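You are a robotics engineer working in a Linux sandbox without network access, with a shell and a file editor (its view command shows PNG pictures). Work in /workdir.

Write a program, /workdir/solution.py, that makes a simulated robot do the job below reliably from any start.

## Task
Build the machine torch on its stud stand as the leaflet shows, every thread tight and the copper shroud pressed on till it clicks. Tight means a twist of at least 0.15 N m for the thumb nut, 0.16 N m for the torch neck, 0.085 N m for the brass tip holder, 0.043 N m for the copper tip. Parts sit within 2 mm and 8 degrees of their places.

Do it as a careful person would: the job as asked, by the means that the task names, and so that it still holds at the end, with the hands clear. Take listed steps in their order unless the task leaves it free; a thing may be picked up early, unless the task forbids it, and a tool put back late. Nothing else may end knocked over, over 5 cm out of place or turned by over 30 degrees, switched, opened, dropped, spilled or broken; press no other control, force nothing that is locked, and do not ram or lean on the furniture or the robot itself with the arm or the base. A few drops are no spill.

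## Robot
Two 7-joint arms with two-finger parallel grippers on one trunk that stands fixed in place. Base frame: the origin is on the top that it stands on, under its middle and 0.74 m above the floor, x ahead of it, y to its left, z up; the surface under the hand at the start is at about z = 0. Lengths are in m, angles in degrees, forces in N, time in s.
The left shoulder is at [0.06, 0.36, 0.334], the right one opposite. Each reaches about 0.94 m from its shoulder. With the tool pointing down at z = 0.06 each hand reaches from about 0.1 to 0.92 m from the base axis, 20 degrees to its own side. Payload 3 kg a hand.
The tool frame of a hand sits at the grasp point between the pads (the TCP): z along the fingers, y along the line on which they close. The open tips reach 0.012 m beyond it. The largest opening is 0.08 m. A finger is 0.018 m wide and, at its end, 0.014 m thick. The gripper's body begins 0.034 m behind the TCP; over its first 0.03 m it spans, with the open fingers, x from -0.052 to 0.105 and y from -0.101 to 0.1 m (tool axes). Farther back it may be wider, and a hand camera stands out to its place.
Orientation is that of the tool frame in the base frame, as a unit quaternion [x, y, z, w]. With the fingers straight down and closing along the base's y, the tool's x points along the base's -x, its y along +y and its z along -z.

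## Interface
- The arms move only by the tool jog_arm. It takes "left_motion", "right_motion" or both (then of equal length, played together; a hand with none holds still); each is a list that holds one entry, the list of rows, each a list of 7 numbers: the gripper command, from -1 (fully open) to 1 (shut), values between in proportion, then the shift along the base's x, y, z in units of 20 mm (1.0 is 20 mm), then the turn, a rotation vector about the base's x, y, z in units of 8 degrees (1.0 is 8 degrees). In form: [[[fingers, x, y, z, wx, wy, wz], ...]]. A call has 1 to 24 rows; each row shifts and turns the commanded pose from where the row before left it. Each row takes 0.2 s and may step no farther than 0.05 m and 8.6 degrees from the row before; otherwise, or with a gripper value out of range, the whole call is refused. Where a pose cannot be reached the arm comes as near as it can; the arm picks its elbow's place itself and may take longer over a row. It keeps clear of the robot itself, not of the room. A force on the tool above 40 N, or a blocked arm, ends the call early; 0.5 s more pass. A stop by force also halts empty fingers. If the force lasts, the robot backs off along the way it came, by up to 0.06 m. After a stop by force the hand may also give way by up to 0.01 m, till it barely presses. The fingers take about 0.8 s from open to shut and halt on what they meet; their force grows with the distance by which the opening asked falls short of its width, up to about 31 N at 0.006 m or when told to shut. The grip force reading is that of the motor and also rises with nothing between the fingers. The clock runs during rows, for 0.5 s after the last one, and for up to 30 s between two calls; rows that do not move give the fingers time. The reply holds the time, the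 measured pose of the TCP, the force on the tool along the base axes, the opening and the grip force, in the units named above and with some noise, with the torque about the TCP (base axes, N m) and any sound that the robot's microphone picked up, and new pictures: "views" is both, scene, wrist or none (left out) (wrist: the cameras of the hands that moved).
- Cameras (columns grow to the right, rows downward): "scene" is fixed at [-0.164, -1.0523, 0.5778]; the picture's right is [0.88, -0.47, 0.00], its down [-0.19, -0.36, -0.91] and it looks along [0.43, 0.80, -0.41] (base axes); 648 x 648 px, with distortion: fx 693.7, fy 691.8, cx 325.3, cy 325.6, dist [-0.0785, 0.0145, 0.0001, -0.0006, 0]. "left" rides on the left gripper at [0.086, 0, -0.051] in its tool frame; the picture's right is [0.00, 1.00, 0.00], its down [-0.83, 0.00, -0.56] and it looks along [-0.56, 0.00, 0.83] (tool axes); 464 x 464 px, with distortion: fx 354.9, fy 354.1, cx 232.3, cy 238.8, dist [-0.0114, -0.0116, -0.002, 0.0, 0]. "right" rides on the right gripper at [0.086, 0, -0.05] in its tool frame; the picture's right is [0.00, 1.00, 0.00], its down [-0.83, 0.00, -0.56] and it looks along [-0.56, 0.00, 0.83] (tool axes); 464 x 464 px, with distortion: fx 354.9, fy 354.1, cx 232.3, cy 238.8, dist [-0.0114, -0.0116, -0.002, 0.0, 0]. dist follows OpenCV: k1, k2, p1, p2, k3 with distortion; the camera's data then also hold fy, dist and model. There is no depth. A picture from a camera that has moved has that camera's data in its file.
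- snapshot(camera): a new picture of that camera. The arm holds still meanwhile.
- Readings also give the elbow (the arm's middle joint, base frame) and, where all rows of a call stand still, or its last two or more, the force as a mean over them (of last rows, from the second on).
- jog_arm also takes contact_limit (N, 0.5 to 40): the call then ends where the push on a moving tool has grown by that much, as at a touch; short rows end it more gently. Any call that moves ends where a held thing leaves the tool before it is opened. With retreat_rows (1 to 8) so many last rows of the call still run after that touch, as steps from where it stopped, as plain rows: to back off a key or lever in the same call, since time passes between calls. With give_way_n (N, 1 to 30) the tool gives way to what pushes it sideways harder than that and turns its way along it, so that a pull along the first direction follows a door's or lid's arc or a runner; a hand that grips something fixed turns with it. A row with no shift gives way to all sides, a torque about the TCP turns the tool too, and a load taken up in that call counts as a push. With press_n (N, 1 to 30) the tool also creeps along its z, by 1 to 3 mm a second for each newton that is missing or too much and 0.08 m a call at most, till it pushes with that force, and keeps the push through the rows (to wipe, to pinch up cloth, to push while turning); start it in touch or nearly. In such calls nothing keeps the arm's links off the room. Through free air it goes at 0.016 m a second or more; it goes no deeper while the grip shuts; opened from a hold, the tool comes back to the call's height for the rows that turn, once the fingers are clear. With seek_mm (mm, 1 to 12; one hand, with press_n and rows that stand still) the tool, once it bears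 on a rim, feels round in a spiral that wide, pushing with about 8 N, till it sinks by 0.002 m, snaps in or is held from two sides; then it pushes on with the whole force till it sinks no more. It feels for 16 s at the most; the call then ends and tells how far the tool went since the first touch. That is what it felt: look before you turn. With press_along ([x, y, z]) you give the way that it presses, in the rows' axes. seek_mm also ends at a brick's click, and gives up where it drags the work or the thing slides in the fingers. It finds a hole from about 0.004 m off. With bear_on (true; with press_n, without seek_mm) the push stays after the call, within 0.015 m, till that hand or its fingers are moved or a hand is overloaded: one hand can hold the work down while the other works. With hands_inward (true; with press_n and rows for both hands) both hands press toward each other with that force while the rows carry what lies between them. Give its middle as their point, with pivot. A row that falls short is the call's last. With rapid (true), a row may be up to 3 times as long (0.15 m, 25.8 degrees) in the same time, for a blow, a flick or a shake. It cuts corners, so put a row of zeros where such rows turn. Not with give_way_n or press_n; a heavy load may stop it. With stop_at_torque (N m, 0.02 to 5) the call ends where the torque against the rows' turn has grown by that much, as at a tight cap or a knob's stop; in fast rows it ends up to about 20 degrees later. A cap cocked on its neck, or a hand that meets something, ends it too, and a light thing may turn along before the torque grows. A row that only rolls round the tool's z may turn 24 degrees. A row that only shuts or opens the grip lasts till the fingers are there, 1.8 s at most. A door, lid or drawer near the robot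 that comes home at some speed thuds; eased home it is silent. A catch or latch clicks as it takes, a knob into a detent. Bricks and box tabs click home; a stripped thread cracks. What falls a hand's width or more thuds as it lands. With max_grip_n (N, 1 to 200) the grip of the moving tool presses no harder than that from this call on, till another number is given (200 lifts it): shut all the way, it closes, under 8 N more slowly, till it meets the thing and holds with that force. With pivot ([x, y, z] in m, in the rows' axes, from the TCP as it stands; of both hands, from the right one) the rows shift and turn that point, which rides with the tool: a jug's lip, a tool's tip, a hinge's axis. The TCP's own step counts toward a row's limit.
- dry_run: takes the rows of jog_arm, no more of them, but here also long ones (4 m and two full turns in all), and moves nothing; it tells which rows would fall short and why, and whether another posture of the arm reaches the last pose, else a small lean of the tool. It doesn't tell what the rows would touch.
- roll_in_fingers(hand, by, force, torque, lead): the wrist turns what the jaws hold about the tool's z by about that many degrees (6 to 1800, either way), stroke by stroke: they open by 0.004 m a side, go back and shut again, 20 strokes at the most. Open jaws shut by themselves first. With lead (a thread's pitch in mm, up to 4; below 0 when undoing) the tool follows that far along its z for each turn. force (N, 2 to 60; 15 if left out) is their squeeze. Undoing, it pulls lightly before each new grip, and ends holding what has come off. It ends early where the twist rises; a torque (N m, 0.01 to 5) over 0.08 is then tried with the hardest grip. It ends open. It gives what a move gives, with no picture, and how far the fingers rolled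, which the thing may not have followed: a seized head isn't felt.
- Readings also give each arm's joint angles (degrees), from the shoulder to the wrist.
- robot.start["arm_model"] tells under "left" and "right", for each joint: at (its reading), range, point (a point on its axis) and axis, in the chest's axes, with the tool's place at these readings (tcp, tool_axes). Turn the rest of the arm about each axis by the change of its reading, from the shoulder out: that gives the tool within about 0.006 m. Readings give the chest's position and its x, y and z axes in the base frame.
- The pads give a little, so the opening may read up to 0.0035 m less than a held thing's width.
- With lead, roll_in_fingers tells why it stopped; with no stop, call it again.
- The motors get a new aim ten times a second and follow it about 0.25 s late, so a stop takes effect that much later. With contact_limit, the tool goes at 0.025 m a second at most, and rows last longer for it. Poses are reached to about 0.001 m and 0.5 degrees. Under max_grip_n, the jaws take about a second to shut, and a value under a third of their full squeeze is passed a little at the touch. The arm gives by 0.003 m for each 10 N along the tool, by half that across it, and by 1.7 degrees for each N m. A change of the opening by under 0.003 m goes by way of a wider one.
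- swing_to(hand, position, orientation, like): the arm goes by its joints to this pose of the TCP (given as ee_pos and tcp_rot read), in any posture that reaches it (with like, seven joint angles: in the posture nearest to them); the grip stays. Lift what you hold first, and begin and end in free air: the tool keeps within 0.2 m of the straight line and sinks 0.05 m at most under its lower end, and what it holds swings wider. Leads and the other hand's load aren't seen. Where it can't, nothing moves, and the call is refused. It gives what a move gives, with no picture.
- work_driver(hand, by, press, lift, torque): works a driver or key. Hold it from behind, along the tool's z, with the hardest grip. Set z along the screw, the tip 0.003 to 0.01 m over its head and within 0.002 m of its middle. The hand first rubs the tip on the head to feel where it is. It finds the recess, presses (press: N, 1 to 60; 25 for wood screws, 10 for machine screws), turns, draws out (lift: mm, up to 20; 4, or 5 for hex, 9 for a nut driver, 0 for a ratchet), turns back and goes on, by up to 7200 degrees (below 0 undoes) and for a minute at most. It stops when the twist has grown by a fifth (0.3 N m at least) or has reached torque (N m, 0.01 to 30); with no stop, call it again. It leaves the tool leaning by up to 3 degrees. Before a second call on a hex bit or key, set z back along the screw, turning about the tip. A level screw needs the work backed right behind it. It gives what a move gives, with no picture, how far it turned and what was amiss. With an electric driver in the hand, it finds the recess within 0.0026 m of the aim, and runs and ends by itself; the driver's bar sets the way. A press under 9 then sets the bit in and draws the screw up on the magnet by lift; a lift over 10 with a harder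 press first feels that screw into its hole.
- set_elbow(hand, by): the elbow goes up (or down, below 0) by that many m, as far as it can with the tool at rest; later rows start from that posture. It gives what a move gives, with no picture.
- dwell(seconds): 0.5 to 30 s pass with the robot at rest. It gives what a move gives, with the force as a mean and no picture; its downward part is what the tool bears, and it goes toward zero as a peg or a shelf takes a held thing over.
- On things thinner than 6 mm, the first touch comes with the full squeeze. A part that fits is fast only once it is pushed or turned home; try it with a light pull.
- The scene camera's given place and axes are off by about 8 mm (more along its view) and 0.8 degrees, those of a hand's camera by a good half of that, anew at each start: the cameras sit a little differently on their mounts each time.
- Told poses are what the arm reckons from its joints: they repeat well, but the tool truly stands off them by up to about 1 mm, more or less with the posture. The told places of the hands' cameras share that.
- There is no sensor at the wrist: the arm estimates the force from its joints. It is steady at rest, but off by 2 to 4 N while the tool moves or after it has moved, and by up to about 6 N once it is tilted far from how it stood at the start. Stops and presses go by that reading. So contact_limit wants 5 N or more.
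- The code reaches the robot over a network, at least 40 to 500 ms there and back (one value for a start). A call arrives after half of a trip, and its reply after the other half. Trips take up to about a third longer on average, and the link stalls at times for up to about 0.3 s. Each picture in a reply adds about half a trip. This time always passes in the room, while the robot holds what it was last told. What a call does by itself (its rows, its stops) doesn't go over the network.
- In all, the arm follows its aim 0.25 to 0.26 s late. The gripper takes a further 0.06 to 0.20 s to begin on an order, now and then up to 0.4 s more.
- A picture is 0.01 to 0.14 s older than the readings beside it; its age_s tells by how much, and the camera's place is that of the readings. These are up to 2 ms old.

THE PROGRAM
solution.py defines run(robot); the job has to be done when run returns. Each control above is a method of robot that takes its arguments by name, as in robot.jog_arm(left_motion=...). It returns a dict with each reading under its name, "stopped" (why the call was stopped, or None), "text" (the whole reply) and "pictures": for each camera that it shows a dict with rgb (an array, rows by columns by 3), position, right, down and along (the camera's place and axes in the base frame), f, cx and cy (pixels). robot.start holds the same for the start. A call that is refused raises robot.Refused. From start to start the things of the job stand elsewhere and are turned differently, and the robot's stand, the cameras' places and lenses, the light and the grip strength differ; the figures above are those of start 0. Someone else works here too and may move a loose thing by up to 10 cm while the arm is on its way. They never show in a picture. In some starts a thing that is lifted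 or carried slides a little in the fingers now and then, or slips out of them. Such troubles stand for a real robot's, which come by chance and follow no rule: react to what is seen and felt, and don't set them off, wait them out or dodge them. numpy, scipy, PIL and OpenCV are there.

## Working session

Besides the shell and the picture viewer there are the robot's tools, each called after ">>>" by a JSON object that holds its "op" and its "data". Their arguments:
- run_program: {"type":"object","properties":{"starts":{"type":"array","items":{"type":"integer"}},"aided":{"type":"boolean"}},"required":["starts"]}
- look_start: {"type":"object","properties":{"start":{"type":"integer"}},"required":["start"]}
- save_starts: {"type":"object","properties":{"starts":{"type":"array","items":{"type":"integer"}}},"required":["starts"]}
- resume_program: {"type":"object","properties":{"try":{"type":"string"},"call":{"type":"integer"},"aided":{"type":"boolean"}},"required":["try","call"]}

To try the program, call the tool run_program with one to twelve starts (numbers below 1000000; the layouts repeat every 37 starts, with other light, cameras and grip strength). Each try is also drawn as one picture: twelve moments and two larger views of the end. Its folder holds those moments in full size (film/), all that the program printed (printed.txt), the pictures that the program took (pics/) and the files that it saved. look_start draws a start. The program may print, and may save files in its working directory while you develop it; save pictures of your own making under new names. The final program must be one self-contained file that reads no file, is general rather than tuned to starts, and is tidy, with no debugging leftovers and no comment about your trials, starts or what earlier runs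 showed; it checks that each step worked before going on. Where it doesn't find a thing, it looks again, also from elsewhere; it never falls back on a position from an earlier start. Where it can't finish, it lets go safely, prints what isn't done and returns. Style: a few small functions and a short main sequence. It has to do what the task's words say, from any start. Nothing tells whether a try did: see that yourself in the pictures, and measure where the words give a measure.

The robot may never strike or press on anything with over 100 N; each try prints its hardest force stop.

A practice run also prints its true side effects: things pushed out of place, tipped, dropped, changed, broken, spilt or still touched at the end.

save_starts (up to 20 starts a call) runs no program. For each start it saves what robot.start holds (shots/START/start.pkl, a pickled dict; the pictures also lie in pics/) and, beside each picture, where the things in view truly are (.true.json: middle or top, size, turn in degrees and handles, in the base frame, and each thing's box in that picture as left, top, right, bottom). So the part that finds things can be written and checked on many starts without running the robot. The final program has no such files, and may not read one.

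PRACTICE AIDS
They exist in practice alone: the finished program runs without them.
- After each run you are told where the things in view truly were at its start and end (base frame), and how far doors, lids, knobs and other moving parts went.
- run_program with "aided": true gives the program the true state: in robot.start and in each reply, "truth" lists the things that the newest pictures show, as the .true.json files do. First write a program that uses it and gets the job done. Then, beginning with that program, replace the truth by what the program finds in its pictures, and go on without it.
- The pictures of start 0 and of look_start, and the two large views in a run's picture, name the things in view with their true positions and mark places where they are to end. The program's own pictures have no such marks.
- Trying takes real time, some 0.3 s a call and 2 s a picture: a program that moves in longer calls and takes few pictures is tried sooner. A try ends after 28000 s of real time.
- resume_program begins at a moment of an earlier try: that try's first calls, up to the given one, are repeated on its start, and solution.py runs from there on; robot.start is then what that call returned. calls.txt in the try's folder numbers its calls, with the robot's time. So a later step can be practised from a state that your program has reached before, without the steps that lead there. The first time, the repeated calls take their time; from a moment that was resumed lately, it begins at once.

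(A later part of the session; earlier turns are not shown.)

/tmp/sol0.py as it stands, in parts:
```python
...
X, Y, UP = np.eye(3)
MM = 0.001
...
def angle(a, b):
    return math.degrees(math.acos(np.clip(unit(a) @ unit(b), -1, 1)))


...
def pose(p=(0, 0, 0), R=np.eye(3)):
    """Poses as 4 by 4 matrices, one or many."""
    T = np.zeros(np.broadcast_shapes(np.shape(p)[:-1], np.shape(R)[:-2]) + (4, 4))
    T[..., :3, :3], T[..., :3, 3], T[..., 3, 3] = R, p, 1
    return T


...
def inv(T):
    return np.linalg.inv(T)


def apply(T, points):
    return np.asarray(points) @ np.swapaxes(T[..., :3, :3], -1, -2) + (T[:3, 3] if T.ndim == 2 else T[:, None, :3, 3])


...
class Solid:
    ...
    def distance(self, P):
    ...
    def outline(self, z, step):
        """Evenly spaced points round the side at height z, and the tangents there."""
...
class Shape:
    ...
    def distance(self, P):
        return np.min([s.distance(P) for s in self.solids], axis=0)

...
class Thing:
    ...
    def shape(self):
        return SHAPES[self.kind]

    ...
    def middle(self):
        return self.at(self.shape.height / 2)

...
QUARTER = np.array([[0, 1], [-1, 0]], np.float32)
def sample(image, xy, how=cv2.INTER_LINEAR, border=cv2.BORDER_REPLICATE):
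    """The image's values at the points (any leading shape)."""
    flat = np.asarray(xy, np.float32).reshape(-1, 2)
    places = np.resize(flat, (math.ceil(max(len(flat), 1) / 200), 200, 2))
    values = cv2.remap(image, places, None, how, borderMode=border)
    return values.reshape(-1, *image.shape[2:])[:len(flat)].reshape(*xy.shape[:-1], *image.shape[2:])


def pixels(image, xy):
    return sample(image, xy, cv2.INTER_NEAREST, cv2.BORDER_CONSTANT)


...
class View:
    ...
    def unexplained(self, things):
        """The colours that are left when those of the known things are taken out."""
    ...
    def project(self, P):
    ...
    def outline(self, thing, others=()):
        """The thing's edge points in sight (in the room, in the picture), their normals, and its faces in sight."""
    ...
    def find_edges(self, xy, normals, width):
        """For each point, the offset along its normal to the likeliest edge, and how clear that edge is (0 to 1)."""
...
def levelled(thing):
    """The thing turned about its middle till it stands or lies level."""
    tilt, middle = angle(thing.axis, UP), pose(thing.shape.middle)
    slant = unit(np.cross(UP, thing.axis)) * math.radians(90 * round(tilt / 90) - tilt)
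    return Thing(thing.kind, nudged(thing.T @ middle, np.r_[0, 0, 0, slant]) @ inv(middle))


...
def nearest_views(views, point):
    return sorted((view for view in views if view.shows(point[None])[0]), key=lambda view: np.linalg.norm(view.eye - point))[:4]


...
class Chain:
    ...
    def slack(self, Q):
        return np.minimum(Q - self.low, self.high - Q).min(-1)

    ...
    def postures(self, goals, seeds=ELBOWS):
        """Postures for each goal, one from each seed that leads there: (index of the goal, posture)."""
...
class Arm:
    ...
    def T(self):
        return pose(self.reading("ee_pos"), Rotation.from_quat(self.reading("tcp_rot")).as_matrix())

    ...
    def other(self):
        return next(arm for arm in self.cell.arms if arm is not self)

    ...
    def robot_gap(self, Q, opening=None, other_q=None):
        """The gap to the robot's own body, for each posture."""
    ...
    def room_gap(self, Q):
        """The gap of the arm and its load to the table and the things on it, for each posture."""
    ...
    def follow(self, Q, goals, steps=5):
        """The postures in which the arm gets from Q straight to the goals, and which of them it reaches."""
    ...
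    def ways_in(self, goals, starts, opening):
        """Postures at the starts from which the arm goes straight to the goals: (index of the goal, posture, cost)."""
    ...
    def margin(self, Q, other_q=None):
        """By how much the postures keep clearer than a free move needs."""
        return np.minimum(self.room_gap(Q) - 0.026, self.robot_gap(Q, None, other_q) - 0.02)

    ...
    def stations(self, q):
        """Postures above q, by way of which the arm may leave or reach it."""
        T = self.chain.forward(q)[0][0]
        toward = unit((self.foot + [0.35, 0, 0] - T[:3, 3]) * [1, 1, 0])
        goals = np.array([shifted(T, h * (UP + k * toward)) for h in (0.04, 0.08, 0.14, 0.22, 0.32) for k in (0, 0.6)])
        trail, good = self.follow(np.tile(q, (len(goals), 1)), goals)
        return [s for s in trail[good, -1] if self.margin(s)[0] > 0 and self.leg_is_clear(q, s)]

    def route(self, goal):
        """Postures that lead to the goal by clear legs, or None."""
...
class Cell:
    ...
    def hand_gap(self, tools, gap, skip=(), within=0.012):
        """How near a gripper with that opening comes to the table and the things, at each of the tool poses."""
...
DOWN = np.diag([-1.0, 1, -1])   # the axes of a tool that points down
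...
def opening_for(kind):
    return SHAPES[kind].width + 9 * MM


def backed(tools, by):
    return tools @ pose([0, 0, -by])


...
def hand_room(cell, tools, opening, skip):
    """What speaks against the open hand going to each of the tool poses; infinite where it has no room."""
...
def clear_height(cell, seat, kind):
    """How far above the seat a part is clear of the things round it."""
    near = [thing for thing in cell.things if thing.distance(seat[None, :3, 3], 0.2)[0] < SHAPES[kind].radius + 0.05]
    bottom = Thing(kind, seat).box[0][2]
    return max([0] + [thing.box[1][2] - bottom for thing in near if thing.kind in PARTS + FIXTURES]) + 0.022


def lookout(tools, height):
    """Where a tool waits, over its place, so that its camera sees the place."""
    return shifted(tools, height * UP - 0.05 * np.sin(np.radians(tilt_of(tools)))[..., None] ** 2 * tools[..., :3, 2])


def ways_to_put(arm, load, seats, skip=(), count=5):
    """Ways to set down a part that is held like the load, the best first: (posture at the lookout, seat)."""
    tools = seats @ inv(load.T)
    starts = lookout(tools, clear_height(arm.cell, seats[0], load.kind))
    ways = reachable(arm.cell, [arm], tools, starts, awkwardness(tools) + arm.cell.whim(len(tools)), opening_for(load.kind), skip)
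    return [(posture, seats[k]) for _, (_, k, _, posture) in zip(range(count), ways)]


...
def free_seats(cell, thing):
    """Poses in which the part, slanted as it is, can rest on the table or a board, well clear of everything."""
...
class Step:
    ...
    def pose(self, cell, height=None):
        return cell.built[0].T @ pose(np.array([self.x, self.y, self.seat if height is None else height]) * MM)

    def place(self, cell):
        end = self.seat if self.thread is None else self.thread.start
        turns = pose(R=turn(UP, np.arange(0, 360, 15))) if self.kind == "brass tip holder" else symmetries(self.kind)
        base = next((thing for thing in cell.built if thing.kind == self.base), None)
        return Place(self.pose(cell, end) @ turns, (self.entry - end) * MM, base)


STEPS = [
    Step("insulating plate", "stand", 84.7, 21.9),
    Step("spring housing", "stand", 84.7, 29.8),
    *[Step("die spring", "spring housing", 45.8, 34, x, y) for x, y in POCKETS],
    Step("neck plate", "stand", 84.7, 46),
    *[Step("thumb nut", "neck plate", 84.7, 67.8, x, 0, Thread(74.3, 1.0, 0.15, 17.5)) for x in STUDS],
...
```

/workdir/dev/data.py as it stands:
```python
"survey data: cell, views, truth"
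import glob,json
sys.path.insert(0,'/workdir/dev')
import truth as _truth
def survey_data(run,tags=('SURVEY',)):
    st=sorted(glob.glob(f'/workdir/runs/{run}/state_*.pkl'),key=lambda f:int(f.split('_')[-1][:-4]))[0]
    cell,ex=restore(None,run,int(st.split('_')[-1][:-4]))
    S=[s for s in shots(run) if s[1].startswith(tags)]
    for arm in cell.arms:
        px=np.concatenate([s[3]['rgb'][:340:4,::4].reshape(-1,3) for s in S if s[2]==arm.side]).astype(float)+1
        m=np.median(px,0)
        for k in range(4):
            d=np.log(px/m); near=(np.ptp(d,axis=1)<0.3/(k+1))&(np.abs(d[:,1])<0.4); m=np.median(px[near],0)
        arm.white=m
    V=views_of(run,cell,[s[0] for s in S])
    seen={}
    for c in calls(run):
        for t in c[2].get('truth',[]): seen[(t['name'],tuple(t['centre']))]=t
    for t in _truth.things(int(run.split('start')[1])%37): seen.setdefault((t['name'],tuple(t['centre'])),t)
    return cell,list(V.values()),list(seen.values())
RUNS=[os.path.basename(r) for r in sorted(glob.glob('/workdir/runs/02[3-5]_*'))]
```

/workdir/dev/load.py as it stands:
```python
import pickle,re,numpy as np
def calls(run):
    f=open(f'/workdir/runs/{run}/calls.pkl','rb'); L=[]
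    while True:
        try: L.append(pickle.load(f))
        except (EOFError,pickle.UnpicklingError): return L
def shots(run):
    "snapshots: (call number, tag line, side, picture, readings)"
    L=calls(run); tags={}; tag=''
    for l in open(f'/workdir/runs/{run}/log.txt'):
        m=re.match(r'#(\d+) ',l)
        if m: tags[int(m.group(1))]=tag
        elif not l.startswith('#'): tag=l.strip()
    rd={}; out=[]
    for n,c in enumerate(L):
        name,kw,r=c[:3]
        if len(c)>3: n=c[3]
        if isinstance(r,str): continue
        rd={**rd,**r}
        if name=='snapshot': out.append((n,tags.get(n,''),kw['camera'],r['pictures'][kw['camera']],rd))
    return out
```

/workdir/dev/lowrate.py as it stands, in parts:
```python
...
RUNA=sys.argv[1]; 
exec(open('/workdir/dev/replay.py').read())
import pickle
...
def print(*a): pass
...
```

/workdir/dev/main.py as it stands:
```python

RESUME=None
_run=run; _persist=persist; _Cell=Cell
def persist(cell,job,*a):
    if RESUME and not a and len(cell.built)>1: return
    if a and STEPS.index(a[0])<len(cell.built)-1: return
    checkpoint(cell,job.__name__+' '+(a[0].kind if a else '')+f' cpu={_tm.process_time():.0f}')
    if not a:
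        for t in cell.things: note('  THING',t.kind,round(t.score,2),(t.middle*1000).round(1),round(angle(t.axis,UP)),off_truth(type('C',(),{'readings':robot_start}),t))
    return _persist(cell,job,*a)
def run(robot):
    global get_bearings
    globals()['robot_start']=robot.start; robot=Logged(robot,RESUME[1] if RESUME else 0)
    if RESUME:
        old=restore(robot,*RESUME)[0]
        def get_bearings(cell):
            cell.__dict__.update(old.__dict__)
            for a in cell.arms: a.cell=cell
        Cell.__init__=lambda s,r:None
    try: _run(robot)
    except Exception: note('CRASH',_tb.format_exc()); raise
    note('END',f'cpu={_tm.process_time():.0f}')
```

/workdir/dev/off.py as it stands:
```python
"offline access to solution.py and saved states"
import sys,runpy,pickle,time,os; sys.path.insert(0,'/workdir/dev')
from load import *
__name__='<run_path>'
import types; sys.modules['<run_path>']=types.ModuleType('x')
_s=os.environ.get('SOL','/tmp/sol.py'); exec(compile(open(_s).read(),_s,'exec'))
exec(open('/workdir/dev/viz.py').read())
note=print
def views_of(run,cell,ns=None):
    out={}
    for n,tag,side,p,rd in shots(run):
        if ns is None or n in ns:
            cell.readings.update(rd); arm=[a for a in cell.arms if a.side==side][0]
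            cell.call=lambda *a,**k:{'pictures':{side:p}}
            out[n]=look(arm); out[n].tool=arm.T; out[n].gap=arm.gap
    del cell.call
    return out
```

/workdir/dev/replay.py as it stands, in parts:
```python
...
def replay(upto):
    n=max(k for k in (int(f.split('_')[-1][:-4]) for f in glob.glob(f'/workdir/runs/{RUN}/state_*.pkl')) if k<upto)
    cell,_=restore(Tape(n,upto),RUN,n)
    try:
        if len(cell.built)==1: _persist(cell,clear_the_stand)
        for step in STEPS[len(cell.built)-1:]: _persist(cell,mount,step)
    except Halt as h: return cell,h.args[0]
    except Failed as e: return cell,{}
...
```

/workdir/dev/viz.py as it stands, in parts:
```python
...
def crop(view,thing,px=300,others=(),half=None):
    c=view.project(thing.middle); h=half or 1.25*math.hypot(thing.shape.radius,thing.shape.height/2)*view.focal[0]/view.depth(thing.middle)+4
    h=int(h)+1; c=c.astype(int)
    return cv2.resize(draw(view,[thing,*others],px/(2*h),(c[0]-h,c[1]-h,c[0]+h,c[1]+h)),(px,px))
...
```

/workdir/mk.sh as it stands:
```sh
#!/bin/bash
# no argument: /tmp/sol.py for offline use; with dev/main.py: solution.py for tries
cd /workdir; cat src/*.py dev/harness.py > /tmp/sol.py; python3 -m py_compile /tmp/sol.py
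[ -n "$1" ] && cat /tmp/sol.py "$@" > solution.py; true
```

```bash
cd /workdir; cat > /tmp/t.py <<'E'
import sys
exec(open('/workdir/dev/replay.py').read())
n=int(sys.argv[2])
cell,F=replay(n+1) if False else (None,None)
# run to the end
try:
    cell,F=replay(10**6)
except Exception as e: print('exc',repr(e))
print(F.keys())
arm=[a for a in cell.arms if a.load is not None][0]
kind=arm.load.kind
print(arm.q,arm.other.q,arm.T[:3,3],arm.load.T.round(4))
for cell.mishaps in (0,1):
  hanging = Thing(kind, pose(arm.T[:3, 3], DOWN) @ arm.load.T)
  for resting in (levelled(hanging), hanging):
    seats = free_seats(cell, resting)
    tools=seats@inv(arm.load.T)
    print('seat',seats[0,:3,3],'room',hand_room(cell,tools,opening_for(kind),()).round(1), 'gap',(cell.hand_gap(tools,opening_for(kind))*1000).round(1))
    w=ways_to_put(arm,arm.load,seats)
    print(len(w),[ (p.round(),arm.route(p) is not None) for p,s in w][:2])
print(arm.margin(arm.q),arm.room_gap(arm.q),arm.robot_gap(arm.q),len(arm.stations(arm.q)))
if 'plate' in kind:
    pl=STEPS[0].place(cell); tools=pl.seats@inv(arm.load.T)
    print('place gap',[(b,(cell.hand_gap(backed(tools,b*MM),opening_for(kind))*1000).round(1)) for b in (0,7,18,35,55)])
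E
python3 /tmp/t.py 028_start70 517; python3 /tmp/t.py 028_start46 155
```

```text
trying again: the thumb nut is not where it was
trying again: the left hand finds no place to lay the thumb nut down
trying again: the left hand finds no place to lay the thumb nut down
trying again: the left hand finds no place to lay the thumb nut down
trying again: the left hand finds no place to lay the thumb nut down
trying again: the left hand finds no place to lay the thumb nut down
trying again: the left hand finds no place to lay the thumb nut down
trying again: the left hand finds no place to lay the thumb nut down
dict_keys([])
[  41.6   30.8   -6.9  164.6  126.   153.1 -127. ] [-48.4  10.1  -1.5 119.8   0.3  50.3  85.7] [0.2623 0.0476 0.2764] [[ 0.2578 -0.9662  0.0005  0.0001]
 [ 0.9662  0.2578 -0.002  -0.0003]
 [ 0.0018  0.001   1.     -0.0019]
 [ 0.      0.      0.      1.    ]]
seat [0.168  0.108  0.0141] room [inf inf inf inf inf inf inf inf inf inf inf inf] gap [ 0.2  0.2  0.2  0.2  0.2 -8.1  0.2  0.2  0.2  0.2  0.2  0.2]
0 []
seat [0.168  0.108  0.0141] room [inf inf inf inf inf inf inf inf inf inf inf inf] gap [ 0.2  0.2  0.2  0.2  0.2 -8.   0.2  0.2  0.2  0.2  0.2  0.2]
0 []
seat [0.18   0.124  0.0141] room [inf inf inf inf inf inf inf inf inf inf inf inf] gap [  0.2   0.2  -1.    0.2   0.2 -15.    0.2   0.2  -1.2   0.2   0.2   0.2]
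0 []
seat [0.18   0.124  0.0141] room [inf inf inf inf inf inf inf inf inf inf inf inf] gap [  0.2   0.2  -0.8   0.2   0.2 -15.    0.2   0.2  -1.4   0.2   0.2   0.2]
0 []
[0.0024] [0.0284] [0.0279] 1
trying again: the hands find no way to pass the insulating plate on
trying again: the right hand finds no place to lay the insulating plate down
trying again: the right hand finds no place to lay the insulating plate down
trying again: the right hand finds no place to lay the insulating plate down
trying again: the right hand finds no place to lay the insulating plate down
trying again: the right hand finds no place to lay the insulating plate down
trying again: the right hand finds no place to lay the insulating plate down
trying again: the right hand finds no place to lay the insulating plate down
dict_keys([])
[ 25.9  21.3  42.5 145.4 -37.9  23.2  20.8] [-105.3    9.9   -3.8  120.2    1.    49.7  -28.4] [0.1742 0.0678 0.0716] [[-1.      0.0003  0.0014 -0.0137]
 [ 0.0003  1.      0.0041  0.0001]
 [-0.0014  0.0041 -1.      0.0088]
 [ 0.      0.      0.      1.    ]]
seat [0.44   0.3533 0.    ] room [inf inf inf inf inf inf inf inf inf inf inf inf] gap [-3.4 -3.4 -3.4 -3.4 -3.4 -3.4 -3.4 -3.4 -3.4 -3.4 -3.4 -3.4]
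0 []
seat [0.44   0.3532 0.0002] room [inf inf inf inf inf inf inf inf inf inf inf inf] gap [-3.1 -3.1 -3.1 -3.1 -3.1 -3.1 -3.1 -3.1 -3.1 -3.1 -3.1 -3.1]
0 []
seat [0.436  0.3533 0.    ] room [inf inf inf inf inf inf inf inf inf inf inf inf] gap [-3.4 -3.4 -3.4 -3.4 -3.4 -3.4 -3.4 -3.4 -3.4 -3.4 -3.4 -3.4]
0 []
seat [0.436  0.3532 0.0002] room [inf inf inf inf inf inf inf inf inf inf inf inf] gap [-3.1 -3.1 -3.1 -3.1 -3.1 -3.1 -3.1 -3.1 -3.1 -3.1 -3.1 -3.1]
0 []
[0.014] [0.04] [0.0417] 2
place gap [(0, array([2.8, 2.8])), (7, array([2.8, 2.8])), (18, array([4.5, 4.5])), (35, array([12., 12.])), (55, array([12., 12.]))]
```

```bash
cd /workdir; cat > /tmp/t.py <<'E'
import sys
exec(open('/workdir/dev/replay.py').read())
cell,F=replay(153)
arm=cell.arms[1]; kind=arm.load.kind
pl=STEPS[0].place(cell); tools=pl.seats@inv(arm.load.T)
print(hand_room(cell,tools,opening_for(kind),()))
starts = lookout(tools, clear_height(cell, pl.seats[0], kind)); print(tools[:,:3,3],starts[:,:3,3])
i,Q=arm.chain.postures(tools); print(i,Q.round())
trail,good=arm.follow(Q,starts[i],3); print(good)
rest=arm.other.rest(tools[0,:3,3])
print(arm.robot_gap(Q,0.059,rest),arm.robot_gap(trail[:,-1],0.059,rest),arm.chain.slack(Q))
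print(arm.ways_in(tools,starts,0.059))
print(ways_to_put(arm,arm.load,pl.seats))
print(arm.load.T, F.keys())
E
python3 /tmp/t.py 028_start46
```

```text
trying again: the hands find no way to pass the insulating plate on
[1.2824 1.2824]
[[ 0.2898 -0.1666  0.0299]
 [ 0.29   -0.1939  0.0299]] [[ 0.2898 -0.1666  0.1147]
 [ 0.29   -0.1939  0.1147]]
[0 0 0 0 0 0 1 1 1 1 1] [[  77.   16.  -19.  163.   72.    5.   77.]
 [   3.   16.   20.  163.  -72.    6. -176.]
 [  38.   13.   -6.  169.  -31.   -3. -207.]
 [  43.   13.    5.  169.   31.   -3.  108.]
 [  49.   25.  -15.  142. -155.  -15.  -78.]
 [  31.   25.   15.  142.  155.  -15.  -21.]
 [  72.   15.  -18.  165.   76.    5. -111.]
 [   1.   15.   16.  165.  -75.    4.    2.]
 [  36.   13.   11.  170.   42.   -3.  -85.]
 [  44.   24.  -15.  144. -155.  -14.   96.]
 [  27.   24.   15.  144.  155.  -14. -205.]]
[False False False False False False False False False False False]
[0.108  0.0597 0.0662 0.1037 0.1311 0.1311 0.1108 0.0467 0.0994 0.1108 0.1108] [0.0477 0.0661 0.0811 0.0757 0.151  0.1447 0.0665 0.0747 0.0778 0.1372 0.1243] [11.0359 11.1265  2.3002  5.1073  8.5482  8.9733  9.3906  9.2357  3.8748  9.0621  4.1236]
(array([], dtype=int64), array([], shape=(0, 7), dtype=float64), array([], dtype=float64))
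[]
[[-1.      0.0003  0.0014 -0.0137]
 [ 0.0003  1.      0.0041  0.0001]
 [-0.0014  0.0041 -1.      0.0088]
 [ 0.      0.      0.      1.    ]] dict_keys(['call', 'swing', '<genexpr>', 'travel', 'make_room', 'put_away', 'recover', 'persist', 'replay', '<module>'])
```

```bash
cd /workdir; grep -h "twist" runs/028_*/log.txt | cut -c1-210 | head -50; grep -v "^#[0-9]" runs/028_start40/log.txt | grep -E "stroke|come_down|twist|CHECK" | cut -c1-150 | tail -70
```

```text
   twist None [0.14, 0.22, 0.1]
   twist stopped in row 6 (left hand): the torque grew by the amount asked; the commanded pose is now the measured one [0.07, 0.16, -0.2]
   twist stopped in row 6 (left hand): the torque grew by the amount asked; the commanded pose is now the measured one [0.11, 0.03, -0.04]
   twist stopped in row 3 (left hand): the torque grew by the amount asked; the commanded pose is now the measured one [0.07, 0.03, -0.05]
   twist stopped in row 2 (right hand): the torque grew by the amount asked; the commanded pose is now the measured one [0.05, 0.11, 0.14]
   twist stopped in row 3 (right hand): the torque grew by the amount asked; the commanded pose is now the measured one [0.28, -0.05, 0.01]
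   twist stopped in row 17 (right hand): the torque grew by the amount asked; the commanded pose is now the measured one [0.19, 0.02, 0.07]
   twist stopped in row 2 (right hand): the torque grew by the amount asked; the commanded pose is now the measured one [-0.02, 0.01, 0.11]
   twist None [0.11, 0.05, 0.04]
   twist None [-0.11, -0.08, 0.06]
   twist None [-0.03, 0.16, 0.0]
   twist stopped in row 3 (left hand): the torque grew by the amount asked; the commanded pose is now the measured one [0.02, 0.16, -0.04]
   twist stopped in row 2 (right hand): the torque grew by the amount asked; the commanded pose is now the measured one [-0.21, -0.01, -0.27]
   twist stopped in row 2 (right hand): the torque grew by the amount asked; the commanded pose is now the measured one [0.02, 0.13, -0.26]
   twist stopped in row 8 (right hand): the torque grew by the amount asked; the commanded pose is now the measured one [-0.07, -0.1, -0.32]
   twist stopped in row 3 (right hand): the torque grew by the amount asked; the commanded pose is now the measured one [0.2, -0.1, 0.02]
   twist stopped in row 3 (left hand): the torque grew by the amount asked; the commanded pose is now the measured one [0.22, 0.07, -0.03]
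   twist stopped in row 19 (left hand): the torque grew by the amount asked; the commanded pose is now the measured one [0.16, -0.12, 0.04]
   twist stopped in row 3 (left hand): the torque grew by the amount asked; the commanded pose is now the measured one [0.27, 0.03, -0.24]
   twist stopped in row 2 (left hand): the torque grew by the amount asked; the commanded pose is now the measured one [0.16, -0.07, 0.2]
   twist stopped in row 2 (left hand): the torque grew by the amount asked; the commanded pose is now the measured one [0.16, -0.24, 0.18]
   twist stopped in row 2 (left hand): the torque grew by the amount asked; the commanded pose is now the measured one [0.07, 0.03, 0.08]
   twist stopped in row 2 (right hand): the torque grew by the amount asked; the commanded pose is now the measured one [0.05, 0.08, -0.23]
   twist stopped in row 2 (right hand): the torque grew by the amount asked; the commanded pose is now the measured one [0.06, -0.05, -0.19]
   twist stopped in row 2 (right hand): the torque grew by the amount asked; the commanded pose is now the measured one [-0.14, -0.07, -0.13]
   twist stopped in row 2 (right hand): the torque grew by the amount asked; the commanded pose is now the measured one [0.01, 0.04, -0.17]
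   twist stopped in row 2 (left hand): the torque grew by the amount asked; the commanded pose is now the measured one [0.0, 0.12, 0.0]
   twist None [-0.35, 0.25, -0.01]
   twist stopped in row 4 (left hand): the torque grew by the amount asked; the commanded pose is now the measured one [-0.23, 0.16, -0.07]
   twist stopped in row 8 (left hand): the torque grew by the amount asked; the commanded pose is now the measured one [-0.11, 0.03, -0.22]
   twist stopped in row 3 (left hand): the torque grew by the amount asked; the commanded pose is now the measured one [-0.05, 0.11, 0.07]
CHECKPOINT mount die spring cpu=58 278
CHECKPOINT mount die spring cpu=62 327
CHECKPOINT mount neck plate cpu=66 366
CHECKPOINT mount thumb nut cpu=73 415
   come_down [ 47.  12.  11. 147.  -6.  22.  78.] height 6.05 base 0.52 [ 0.2  0.9 -0. ]
   stroke 30 height 6.1 0.52 [ 47.  12.  11. 147.  -6.  22.  78.] <0 1 -0 t0/0>
   stroke 240 height 5.35 0.52 [ 47.  12.  11. 147.  -6.  21.  79.] <0 1 -1 t0/0>
   stroke 240 height 4.74 0.49 [ 47.  13.  11. 146.  -6.  21.  79.] <0 1 -0 t0/0>
   stroke 240 height 4.29 0.53 [ 48.  13.  10. 146.  -6.  21.  79.] <0 1 0 t0/0>
   stroke 240 height 3.47 0.53 [ 49.  13.   9. 147.  -6.  21.  79.] <0 1 -1 t0/0>
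   stroke 240 height 2.74 0.51 [ 49.  13.  10. 147.  -6.  21.  79.] <0 1 -0 t0/0>
   stroke 94 height 2.53 0.52 [ 48.  13.  10. 146.  -6.  21.  78.] <0 1 -1 t0/0>
   stroke 81 height 2.36 0.51 [ 48.  13.  10. 147.  -5.  21.  78.] <0 1 -1 t0/0>
   stroke 57 height 2.12 0.49 [ 48.  13.  10. 147.  -6.  21.  78.] <0 1 -0 t0/0>
   stroke 240 height 1.58 0.48 [ 48.  13.  10. 147.  -6.  20.  79.] <0 1 -1 t0/0>
   stroke 240 height 0.76 0.48 [ 48.  13.  10. 146.  -7.  20.  79.] <0 1 -0 t0/0>
   stroke 240 height 0.29 0.46 [ 48.  14.  10. 146.  -7.  20.  79.] <0 1 0 t0/0>
   stroke 26 height 0.3 0.45 [ 48.  14.  10. 146.  -7.  20.  79.] <0 1 0 t0/0>
   twist stopped in row 3 (left hand): the torque grew by the amount asked; the commanded pose is now the measured one [0.07, 0.03, -0.05]
CHECKPOINT mount thumb nut cpu=82 558
   come_down [  70.   16.   -8.  140.    5.   24. -167.] height 6.59 base 0.37 [-0.   0.8 -0.2]
   stroke 240 height 6.27 0.33 [  71.   16.   -8.  140.    5.   24. -168.] <-0 1 -0 t0/0>
   stroke 241 height 4.75 0.31 [  70.   16.   -7.  140.    5.   24. -168.] <-0 1 -1 t0/0>
   stroke 240 height 4.49 0.32 [  71.   16.   -8.  140.    6.   24. -168.] <-0 1 0 t0/0>
   stroke 240 height 4.08 0.28 [  70.   17.   -8.  140.    5.   24. -168.] <-0 1 -0 t0/0>
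   stroke 215 height 3.52 0.29 [  70.   17.   -7.  140.    5.   24. -168.] <-0 1 0 t0/0>
   stroke 240 height 2.48 0.31 [  68.   17.   -6.  140.    4.   23. -168.] <-0 1 -1 t0/0>
   stroke 24 height 2.46 0.27 [  67.   17.   -5.  140.    3.   23. -166.] <-0 1 0 t0/0>
   stroke 240 height 1.97 0.28 [  68.   17.   -5.  140.    5.   24. -168.] <-0 1 -0 t0/0>
   stroke 240 height 1.35 0.28 [  59.   17.    3.  140.   -2.   24. -162.] <-0 1 0 t0/0>
   stroke 240 height 0.68 0.24 [  59.   17.    3.  140.   -2.   23. -162.] <-0 1 0 t0/0>
   stroke 240 height 0.44 0.27 [  58.   17.    3.  140.   -3.   23. -162.] <-0 1 0 t0/0>
   stroke 49 height 0.19 0.29 [  55.   17.    6.  140.   -4.   23. -161.] <0 1 -0 t0/0>
   twist stopped in row 2 (right hand): the torque grew by the amount asked; the commanded pose is now the measured one [0.05, 0.11, 0.14]
CHECKPOINT mount torch neck cpu=97 737
   come_down [  73.    3.  -14.  148.    2.   29. -168.] height 4.85 base 0.29 [0.5 0.3 0.6]
   stroke 240 height 3.61 0.64 [  57.    3.    2.  148.   -0.   29. -166.] <-1 0 -1 t0/0>
   stroke 116 height 3.39 0.61 [  51.    3.    8.  148.   -1.   29. -166.] <-0 -0 0 t0/0>
   stroke 75 height 2.8 0.63 [  48.    3.   11.  148.   -1.   28. -166.] <-1 0 -1 t0/0>
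   stroke 42 height 2.6 0.64 [  46.    3.   13.  148.   -2.   28. -165.] <-1 0 -1 t0/0>
   stroke 21 height 2.49 0.65 [  44.    3.   14.  148.   -2.   28. -165.] <-1 0 0 t0/0>
   come_down [  64.    3.   -6.  148.    1.   29. -167.] height 1.88 base 0.23 [1.2 0.1 1.5]
   stroke 50 height 1.53 0.6 [  61.    3.   -2.  148.    0.   28. -167.] <-0 0 0 t0/0>
   stroke 240 height 0.5 0.61 [  48.    3.   10.  148.   -1.   29. -166.] <-0 0 0 t0/0>
   stroke 240 height -0.92 0.61 [  39.    4.   19.  148.   -2.   29. -165.] <-1 0 -0 t0/0>
   stroke 62 height -1.03 0.62 [  37.    4.   22.  148.   -3.   28. -165.] <-1 0 -0 t0/0>
   stroke 197 height -1.2 0.62 [  32.    4.   27.  148.   -5.   28. -164.] <-0 0 -1 t0/0>
   twist stopped in row 3 (right hand): the torque grew by the amount asked; the commanded pose is now the measured one [0.28, -0.05, 0.01]
CHECKPOINT mount insulator ring cpu=110 886
CHECKPOINT mount brass tip holder cpu=113 926
   come_down [  75.   -2.  -16.  148.   -0.   34. -179.] height 3.41 base 0.53 [0.2 0.9 0.7]
   stroke 183 height 2.74 0.87 [  64.   -1.   -5.  148.   -0.   34. -179.] <-0 0 0 t0/0>
   stroke 32 height 2.64 0.81 [  61.   -2.   -2.  148.   -0.   34. -180.] <-0 0 0 t0/0>
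   stroke 265 height 1.64 0.89 [  51.   -1.    8.  148.    0.   34. -180.] <-0 0 0 t0/0>
   stroke 255 height 0.78 0.86 [  44.   -1.   15.  148.    1.   33. -181.] <-0 0 0 t0/0>
   stroke 121 height 0.25 0.76 [  42.   -1.   17.  148.    1.   33. -181.] <-1 0 -0 t0/0>
   stroke 99 height 0.07 0.81 [  40.   -1.   19.  148.    0.   34. -180.] <-1 0 -1 t0/0>
   twist stopped in row 17 (right hand): the torque grew by the amount asked; the commanded pose is now the measured one [0.19, 0.02, 0.07]
CHECKPOINT mount gas diffuser cpu=119 1039
CHECKPOINT mount copper tip cpu=123 1086
   come_down [  70.   -4.  -11.  147.   -2.   37. -165.] height 2.7 base 0.6 [0.1 1.1 1. ]
   stroke 240 height 1.86 0.76 [  59.   -4.   -0.  147.   -0.   37. -166.] <-0 0 0 t0/0>
   stroke 52 height 1.68 0.78 [  57.   -4.    2.  147.    0.   37. -166.] <-0 0 0 t0/0>
   stroke 240 height 1.01 0.76 [  51.   -4.    8.  147.    1.   36. -168.] <-0 0 0 t0/0>
   stroke 240 height 0.48 0.75 [  46.   -4.   13.  147.    1.   36. -168.] <-0 0 -0 t0/0>
   stroke 240 height -0.44 0.79 [  43.   -4.   16.  147.    1.   36. -167.] <-0 0 -0 t0/0>
   stroke 161 height -0.84 0.74 [  42.   -3.   17.  147.    2.   36. -168.] <-0 0 -0 t0/0>
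   stroke 17 height -0.79 0.79 [  42.   -4.   18.  147.    2.   36. -167.] <-0 0 -0 t0/0>
   twist stopped in row 2 (right hand): the torque grew by the amount asked; the commanded pose is now the measured one [-0.02, 0.01, 0.11]
CHECKPOINT mount copper shroud cpu=127 1190
```

```bash
cd /workdir; for r in runs/028_*; do grep -v "^#[0-9]" $r/log.txt | awk -v r=${r##*t} '/CHECKPOINT/{k=$3" "$4} /in place/{print r,k,$0}'; done | sort -k2,3 -s | cut -c1-170 | awk '{$1=$1};1' | grep -vE "insulating|housing|neck plate" 
```

```text
40 brass tip in place 0.87 [-0.1 -0.1 -0.5] 0.7 rival 0.72 [ 0.2 -0.4 -0.2] 1 <0 0 -0 t0/0>
42 brass tip in place 0.68 [-0.1 -0.3 -0.4] 1.2 rival 0.69 [-1.9 0.4 2.3] 0 <0 -0 -1 t0/0>
43 brass tip in place 0.69 [-0.1 -0.2 -0.5] 0.5 rival 0.63 [ 3.4 -2.1 3.3] 0 <0 -0 -0 t0/0>
44 brass tip in place 0.66 [ 0.2 -0.1 -0.3] 1.3 rival 0.69 [1.9 2. 3.3] 0 <0 -1 -1 t0/0>
40 copper shroud in place 0.69 [-0.1 0. -0.2] 0.6 rival 0.41 [ 0.1 0.3 -0.7] 0 <-0 1 1 t0/0>
42 copper shroud in place 0.66 [-0.1 -0. -0.2] 0.1 rival 0.67 [-1. 0.2 -1.4] 0 <0 -0 1 t0/0>
43 copper shroud in place 0.68 [-0. -0.1 0.5] 0.1 rival 0.73 [-0.2 -0.2 0.4] 0 <1 -1 -1 t0/0>
44 copper shroud in place 0.8 [-0.2 0.3 0.1] 0.4 rival 0.58 [-0.5 0.1 -0.3] 0 <1 -1 -0 t0/0>
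40 copper tip in place 0.87 [ 0. 0. -0.9] 0.4 rival 0.58 [-4. 3.7 -6.4] 85 <-1 0 1 t0/0>
42 copper tip in place 0.67 [ 0. -0.1 -1.5] 0.9 rival 0.69 [-3.3 -3.3 0.8] 180 <1 0 1 t0/0>
43 copper tip in place 0.83 [-0. 0.1 -1.4] 0.4 rival 0.58 [-2. 0.1 1.8] 0 <0 -0 1 t0/0>
44 copper tip in place 0.94 [-0. -0. -0.6] 0.5 rival 0.65 [2.6 0.6 3.2] 0 <0 -0 -0 t0/0>
39 die spring in place 0.66 [ 0.1 -0.3 -1.4] 0.9 rival 0.67 [-4.1 -3.1 10.1] 24 <-1 0 -0 t0/0>
39 die spring in place 0.64 [ 0.2 0.3 -1.7] 1.5 rival 0.71 [ 6.7 -3.2 14.7] 44 <-1 -1 -1 t0/180>
39 die spring in place 0.61 [-0.1 -0. -1.2] 0.4 rival 0.63 [-1.9 -3.2 10.7] 49 <-0 -1 -0 t0/0>
39 die spring in place 0.67 [-0.1 0. -2.2] 0.4 rival 0.7 [-6.6 -4.2 15.5] 41 <-1 -0 -0 t0/0>
40 die spring in place 0.69 [ 0.1 -0. -1.5] 0.7 rival 0.77 [ 4.6 9.1 15.2] 34 <-1 0 0 t0/0>
40 die spring in place 0.71 [-0.1 -0.3 -0.6] 0.8 rival 0.66 [ 3.7 -2.5 11.2] 49 <1 1 0 t0/0>
40 die spring in place 0.53 [-0. -0.1 -0.2] 0.0 rival 0.6 [ 5. -1.5 10.4] 59 <-0 1 0 t0/0>
40 die spring in place 0.71 [-0. 0.1 -0.8] 0.8 rival 0.54 [1.4 1. 7.4] 49 <-0 0 0 t0/0>
42 die spring in place 0.71 [-0.1 0.1 -0.9] 0.6 rival 0.71 [-4.3 -2.1 10.1] 24 <0 -0 1 t0/0>
42 die spring in place 0.71 [ 0.2 0.2 -1.5] 0.8 rival 0.54 [ 6.6 -4.6 13.3] 35 <-1 -1 1 t0/0>
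42 die spring in place 0.77 [ 0.6 -0.1 -0.5] 1.7 rival 0.75 [ 1.6 3.4 10.8] 47 <-1 -0 1 t0/0>
42 die spring in place 0.69 [-0. -0.1 -0.4] 0.6 rival 0.66 [-6. -3.5 15.9] 44 <-0 -1 1 t0/0>
43 die spring in place 0.7 [ 0.1 0.1 -1.7] 0.8 rival 0.73 [-5.1 9.3 16.5] 33 <1 -1 -0 t0/0>
43 die spring in place 0.65 [ 0.1 0.3 -0.1] 1.3 rival 0.51 [ 6. -1.1 13.1] 54 <1 -1 0 t0/0>
43 die spring in place 0.45 [-0.7 0.5 0.5] 3.3 rival 0.72 [-4.6 -3.5 14.3] 42 <3 -1 1 t0/0>
43 die spring in place 0.57 [-0.5 0.9 -1. ] 1.0 rival 0.34 [-6.5 0.9 4.1] 90 <3 -1 1 t0/0>
43 die spring in place 0.53 [ 0.7 -1.1 -0.3] 4.9 rival 0.71 [-2.5 -4.3 9.4] 26 <-1 2 1 t0/0>
43 die spring in place 0.68 [ 1.7 -1.9 -1.1] 1.3 rival 0.42 [-2.6 -4. 11.9] 36 <-1 2 1 t0/0>
43 die spring in place 0.61 [-0. -0. 0.5] 0.6 rival 0.53 [-0.9 -0.4 10.9] 0 <-0 -0 1 t0/180>
44 die spring in place 0.62 [-0. 0.1 -0.8] 0.3 rival 0.67 [1. 1.2 7.3] 61 <1 1 1 t0/0>
44 die spring in place 0.46 [ 0. 0.1 -1.5] 0.8 rival 0.73 [-4.6 3.1 13. ] 41 <2 -2 -1 t0/0>
44 die spring in place 0.67 [-1.6 1.9 -0.8] 0.4 rival 0.51 [ 2.8 4.2 11.8] 50 <2 -2 -1 t0/0>
44 die spring in place 0.66 [ 0.1 0.2 -1.2] 1.1 rival 0.69 [-6.7 3.8 16.6] 42 <1 -1 1 t0/0>
44 die spring in place 0.61 [-0.1 0.1 -1. ] 0.7 rival 0.78 [ 4.8 9.3 18.1] 30 <0 -0 1 t0/0>
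44 die spring in place 0.65 [ 0.3 0.3 -0.6] 1.0 rival 0.37 [ 4. 0.7 11. ] 36 <0 -0 1 t0/0>
44 die spring in place 0.68 [ 0. 0. -0.9] 0.5 rival 0.67 [ 3.3 1.9 10.9] 46 <0 -0 1 t0/180>
45 die spring in place 0.67 [ 0.6 -0.2 -1.4] 1.6 rival 0.74 [-0.4 -5.2 10.6] 24 <-1 -0 -0 t0/0>
45 die spring in place 0.74 [-0.2 -0.4 -0.2] 1.5 rival 0.6 [-4.3 1.5 12.1] 48 <0 1 -1 t0/0>
45 die spring in place 0.76 [ 0. -0.1 -2.2] 0.7 rival 0.62 [ 5.9 -3.4 14.4] 41 <-1 1 -1 t0/0>
45 die spring in place 0.65 [ 0. -0. -0.8] 0.3 rival 0.61 [10. 5. 20.4] 36 <-0 -1 -0 t0/0>
51 die spring in place 0.67 [ 0. -0. -0.7] 0.8 rival 0.73 [ 4.2 -6.4 12.7] 31 <0 1 1 t0/0>
51 die spring in place 0.62 [ 0. 0.2 -1.2] 1.3 rival 0.67 [-3.9 2.4 11.6] 46 <0 -0 1 t0/0>
51 die spring in place 0.67 [ 0.2 0.1 -1.2] 1.3 rival 0.76 [ 2.7 -4.6 9.3] 32 <-1 1 1 t0/0>
51 die spring in place 0.73 [ 0.1 -0.2 -0.5] 0.8 rival 0.64 [3.8 1.3 8.3] 38 <0 2 2 t0/0>
53 die spring in place 0.67 [-0. -0.2 -3.4] 0.3 rival 0.71 [ 0.6 -7.8 18.5] 20 <1 2 2 t0/180>
53 die spring in place 0.7 [ 0.4 -1.3 -2. ] 0.4 rival 0.39 [ 2.2 -4.2 9.4] 47 <1 2 2 t0/180>
53 die spring in place 0.69 [ 0. -0.1 -0.7] 0.6 rival 0.65 [ 3.5 -1.9 10.8] 48 <0 0 0 t0/0>
53 die spring in place 0.76 [ 0.1 -0. -1.4] 1.0 rival 0.64 [ 1.8 -2.9 9.3] 49 <1 1 1 t0/0>
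53 die spring in place 0.68 [ 0. -0.2 -2.4] 0.8 rival 0.68 [-4.5 -3.5 12.5] 43 <1 2 1 t0/0>
70 die spring in place 0.67 [ 0.1 -0.1 -0.7] 0.8 rival 0.61 [0.9 1.2 6.5] 67 <1 0 1 t0/0>
70 die spring in place 0.72 [-0.1 -0.3 -1.1] 0.7 rival 0.69 [ 1.3 -1.3 7.9] 47 <0 1 1 t0/0>
70 die spring in place 0.74 [ 0.2 0.4 -0.7] 1.0 rival 0.67 [-2.4 2.1 9.9] 47 <1 0 2 t0/180>
70 die spring in place 0.67 [ 0. -0.2 -0.4] 0.8 rival 0.7 [-4.4 -1.4 10.1] 24 <-0 -0 -0 t0/0>
71 die spring in place 0.67 [0.3 0. 0.8] 1.7 rival 0.58 [ 0.9 -4.2 13.6] 43 <-1 -0 -1 t0/0>
71 die spring in place 0.47 [-0.1 -0.3 0. ] 0.9 rival 0.63 [ 5.3 -1.3 12. ] 56 <-0 0 -1 t0/0>
71 die spring in place 0.73 [ 0. -0.7 -1. ] 0.6 rival 0.36 [-5.1 -0.4 6. ] 90 <-0 0 -1 t0/0>
71 die spring in place 0.64 [ 0.1 -0. -1.7] 0.5 rival 0.78 [ 1.8 -5.1 13.6] 40 <-0 1 -0 t0/0>
71 die spring in place 0.66 [ 0.3 -0.9 -1. ] 1.2 rival 0.37 [ 6. -0.3 12.3] 46 <-0 1 -0 t0/0>
71 die spring in place 0.77 [ 0.1 -0.2 -0.6] 0.3 rival 0.67 [3. 1.7 8.8] 44 <0 -0 0 t0/0>
40 gas diffuser in place 0.41 [ 0. -0. -0.3] 0.8 rival 0.2 [ 7.7 7.5 20.7] 90 <-0 0 -0 t0/0>
42 gas diffuser in place 0.37 [ 0. 0.1 -1.1] 0.4 rival 0.18 [ 5.3 -7.6 18.6] 90 <-1 -1 0 t0/0>
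43 gas diffuser in place 0.43 [0.3 0.1 1.1] 1.2 rival 0.14 [ 13.7 4.5 -13.6] 89 <0 0 -1 t0/0>
44 gas diffuser in place 0.39 [ 0.3 0.3 -0.7] 1.6 rival 0.23 [ -5.8 -10.3 20.5] 90 <1 -0 -1 t0/0>
40 insulator ring in place 0.74 [0.4 0. 0.1] 1.6 rival 0.61 [ 0.4 0.8 -1. ] 0 <-1 0 -0 t0/0>
42 insulator ring in place 0.69 [-0. -0. -0.6] 2.0 rival 0.71 [-0.3 0.2 -1. ] 0 <-0 -0 -2 t0/0>
43 insulator ring in place 0.79 [ 0.5 0.1 -0.1] 2.5 rival 0.72 [ 0.5 0.4 -0.4] 0 <1 -0 -1 t0/0>
44 insulator ring in place 0.79 [-0. 0.2 -1. ] 1.7 rival 0.79 [-1.2 -0.2 -2.7] 0 <-0 -0 1 t0/0>
39 thumb nut in place 0.59 [-0.2 0.2 -0.8] 0.2 rival 0.48 [-0.4 0.2 -0.9] 8 <-0 -1 -0 t0/0>
39 thumb nut in place 0.31 [0.1 0.2 0.1] 0.5 rival 0.21 [ 0.3 -7.7 12. ] 90 <0 -1 -0 t0/0>
40 thumb nut in place 0.43 [-0. -0. -1.] 0.2 rival 0.22 [ 6.6 -16.7 -5. ] 86 <1 1 1 t0/0>
40 thumb nut in place 0.25 [-0.1 0. 1. ] 0.5 rival 0.2 [-7. 3.6 9.9] 90 <0 1 0 t0/0>
42 thumb nut in place 0.44 [ 0.1 -0.1 -0.2] 3.6 rival 0.35 [-4.6 -4.5 -7.6] 0 <0 -0 -0 t0/0>
42 thumb nut in place 0.42 [ 0.3 -0.1 -0.8] 0.5 rival 0.23 [ 5.8 -11.6 1.6] 90 <-0 -0 -1 t0/0>
42 thumb nut in place 0.33 [-0.4 0.3 -0.7] 3.8 rival 0.18 [-13.1 11.7 -3.6] 116 <0 -1 -1 t0/0>
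43 thumb nut in place 0.3 [ 0. -0.2 0.2] 3.1 rival 0.28 [-8.9 7.5 -3.4] 90 <1 1 1 t0/0>
43 thumb nut in place 0.27 [-0.6 -0.6 -0.3] 3.6 rival 0.28 [-11.9 -13.3 -3.2] 90 <2 0 0 t0/0>
44 thumb nut in place 0.4 [ 0.2 -0.8 -0.4] 3.1 rival 0.23 [-6.2 -9. -3. ] 90 <0 1 -0 t0/0>
44 thumb nut in place 0.38 [-0.2 0.1 -0.2] 0.4 rival 0.23 [-16.9 2.5 -3.2] 90 <0 -0 0 t0/0>
44 thumb nut in place 0.39 [ 0.1 0. -0.4] 1.6 rival 0.16 [-6.7 0.4 9.3] 90 <0 0 1 t0/0>
44 thumb nut in place 0.34 [0.1 0.1 0.2] 0.4 rival 0.19 [ 4.6 5. 12.4] 87 <0 0 1 t0/0>
44 thumb nut in place 0.39 [0.1 0.1 0.2] 1.9 rival 0.35 [ 0. 0. -0.] 1 <0 0 1 t0/0>
44 thumb nut in place 0.35 [ 0.2 -0. 0.1] 0.6 rival 0.19 [-5.8 9.8 1.8] 90 <0 0 1 t0/0>
44 thumb nut in place 0.35 [-0.1 -0.2 0.2] 0.6 rival 0.18 [-0.1 5.8 14.9] 90 <0 0 1 t0/0>
44 thumb nut in place 0.4 [ 0. -0.3 -0. ] 0.1 rival 0.16 [-6.5 0.1 10.9] 90 <0 0 1 t0/0>
45 thumb nut in place 0.45 [ 0.1 0. -1.1] 0.2 rival 0.29 [-6.3 6. -5.1] 31 <-0 0 -0 t0/0>
45 thumb nut in place 0.41 [ 0.4 -0.1 -0.7] 0.4 rival 0.2 [ 3.1 5.8 11. ] 90 <1 -0 -0 t0/0>
45 thumb nut in place 0.42 [0.3 0. 0.6] 0.9 rival 0.11 [-16.6 -5.6 -3.6] 90 <0 -0 -0 t0/0>
45 thumb nut in place 0.46 [ 0.1 -0. -8.9] 0.6 rival 0.21 [ 6.9 -5.3 -7.2] 90 <1 -0 7 t0/0>
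51 thumb nut in place 0.4 [-0.2 0.1 -1.5] 2.8 rival 0.22 [13.5 -2.7 -4. ] 90 <1 0 1 t0/0>
51 thumb nut in place 0.42 [-0.4 -0. 0.3] 0.6 rival 0.07 [-7.6 -6.9 -5.2] 90 <1 1 1 t0/0>
51 thumb nut in place 0.36 [-0.8 -0.1 0.6] 0.7 rival 0.2 [-8.6 -0.6 5.5] 90 <1 1 1 t0/0>
51 thumb nut in place 0.33 [-0.7 -0.1 0.7] 0.7 rival 0.19 [ 3.2 7.4 12.7] 90 <1 1 1 t0/0>
51 thumb nut in place 0.34 [-0.9 -0.3 0.7] 1.1 rival 0.17 [-9.2 -0.9 8.1] 90 <1 1 1 t0/0>
51 thumb nut in place 0.36 [-0.7 -0.3 0.7] 1.0 rival 0.23 [-14.9 12.1 -8. ] 90 <1 1 1 t0/0>
51 thumb nut in place 0.34 [-1. -0. 0.3] 0.7 rival 0.16 [-7.4 -0.5 9.1] 90 <1 1 1 t0/0>
51 thumb nut in place 0.33 [-0.9 0. 0.3] 1.1 rival 0.15 [ 2.7 4.4 12.6] 90 <1 1 1 t0/0>
51 thumb nut in place 0.33 [-0.9 0. 0.1] 0.7 rival 0.17 [-17.2 6.1 -3.8] 90 <1 1 1 t0/0>
53 thumb nut in place 0.44 [-0.1 0.4 1.6] 0.5 rival 0.2 [ 1.7 -7.8 5.4] 90 <0 0 1 t0/0>
53 thumb nut in place 0.53 [-0.1 -0. 0.4] 0.5 rival 0.48 [-0.7 2.1 -2.3] 1 <1 0 1 t0/0>
40 torch neck in place 0.79 [-0. -0. -0.5] 0.1 rival 0.39 [ 1.3 -0. -1.9] 0 <0 -0 -0 t0/0>
40 torch neck in place 0.74 [0.2 0.2 0.5] 0.1 rival 0.67 [0.2 0.2 0.5] 0 <-1 0 0 t0/0>
42 torch neck in place 0.81 [-0.1 0.1 -0.8] 0.1 rival 0.72 [-0.2 -0.1 -1.2] 0 <0 -0 -0 t0/0>
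43 torch neck in place 0.55 [-0.1 0.1 -0.7] 0.6 rival 0.55 [-0.9 1.3 0.9] 1 <0 -1 0 t0/0>
44 torch neck in place 0.57 [-0. 0.1 -1. ] 0.3 rival 0.54 [-0.2 0.8 0.2] 0 <0 -1 0 t0/0>
```

```bash
cd /workdir; ls /tmp/nutc_*.pkl | wc -l; ps aux | grep nutc | head -3; cat dev/lowrate.py; ls /tmp/low_*
```

```text
36
agent     9224  0.0  0.0   4320  2604 ?        S    02:50   0:00 grep nutc
"pictures of the low ratings: args run pattern limit"
import sys,re,os,glob
RUNA=sys.argv[1]; 
exec(open('/workdir/dev/replay.py').read())
import pickle
GOT=[]
_track=track
def track(thing,views,spread,others,about=None):
    r=_track(thing,views,spread,others,about)
    GOT.append((sys._getframe(1).f_code.co_name,r,views[-1],list(others),CELL_N())); return r
_Tape=Tape
class Tape(_Tape):
    def __init__(s,*a): _Tape.__init__(s,*a); globals()['CELL_N']=lambda:s.n
def print(*a): pass
def parts(thing,view,others):
    _, xy, normals, faces, bits, share = view.outline(thing, others)
    if len(xy)<5 or len(faces)<3: return 0,0,0,share
    offsets, clear = view.find_edges(xy, normals, 2); left = view.unexplained(others)
    return np.mean(clear * np.exp(-(offsets / 1.2) ** 2)),(pixels(view.colours, faces) & bits > 0).mean(),(pixels(left, faces) & bits > 0).mean(),share
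states=sorted(int(f.split('_')[-1][:-4]) for f in glob.glob(f'/workdir/runs/{RUN}/state_*.pkl'))
out=[]
for a,b in zip(states,states[1:]+[max(CALLS)]):
    GOT.clear()
    try: replay(b)
    except AssertionError as e: pass
    for fn,r,v,o,n in GOT:
        if r.score<float(sys.argv[2]) or fn=='home_in' and rate(r,[v],o)<float(sys.argv[2]):
            out.append((RUN[4:],n,fn,r.kind,r.score,parts(r,v,o),crop(v,r,220)))
pickle.dump(out,open(f'/tmp/low_{RUN}.pkl','wb'))
/tmp/low_028_start40.pkl
/tmp/low_028_start42.pkl
/tmp/low_028_start43.pkl
/tmp/low_028_start44.pkl
/tmp/low_028_start45.pkl
/tmp/low_028_start51.pkl
/tmp/low_028_start70.pkl
/tmp/low_028_start71.pkl
```

```bash
cd /workdir; ./mk.sh; cat > dev/nutf.py <<'E'
"collects raw measurements for nut/diffuser candidates"
exec(open('/workdir/dev/off.py').read()); exec(open('/workdir/dev/data.py').read())
def raw(thing,view,others):
    _, xy, normals, faces, bits, share = view.outline(thing, others)
    if len(xy)<5 or len(faces)<3: return None
    offsets, clear = view.find_edges(xy, normals, 2)
    at=xy+offsets[:,None]*normals; t=normals@QUARTER
    across=sum(sample(view.tones,at+0.5*normals+k*t)-sample(view.tones,at-0.5*normals+k*t) for k in(-1,0,1))/3
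    along=(sample(view.tones,at+t)-sample(view.tones,at-t))/2
    halo = view.project(apply(thing.T, thing.shape.halo(apply(inv(thing.T), view.eye))))
    left=view.unexplained(others)
    return dict(xy=xy-view.project(thing.middle),n=normals,off=offsets,clear=clear,across=across,along=along,share=share,c0=(pixels(view.colours, faces) & bits > 0).mean(),c1=(pixels(left, faces) & bits > 0).mean(),
        tones=sample(view.tones,faces),halo=sample(view.tones,halo),detail=sample(view.detail,faces).mean(),cb=pixels(view.colours,faces))
if __name__ and not os.environ.get('NORUN'):
  out=[]
  for run in RUNS[int(sys.argv[1])::2]:
    st=run.split('start')[1]
    cell,V,TR=survey_data(run); K,_=pickle.load(open(f'/workdir/known/{st}.pkl','rb'))
    for kind,T,score in pickle.load(open(f'/tmp/nutc_{st}.pkl','rb')):
        known=[Thing(*k) for k in K if k[0]!=kind]; c=Thing(kind,T,score)
        d=min([np.linalg.norm(np.array(t['centre'])-c.middle) for t in TR if t['name']==kind]+[9])
        near = [t for t in known if t.distance(c.middle[None], 0.2)[0] < 0.11]
        vs=nearest_views(V,c.middle)
        if score>0.12 or d<0.006: out.append(dict(st=st,kind=kind,score=score,d=d,tilt=angle(c.axis,UP),p=c.middle,R=[r for v in vs if (r:=raw(c,v,near))],crops=[crop(v,c,110) for v in vs[:2]]))
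  pickle.dump(out,open(f'/tmp/nutf{sys.argv[1]}.pkl','wb'))
E
export OMP_NUM_THREADS=1; time (python3 dev/nutf.py 0 & python3 dev/nutf.py 1; wait)
```

```text
real	0m18.584s
user	0m29.947s
sys	0m1.402s
```

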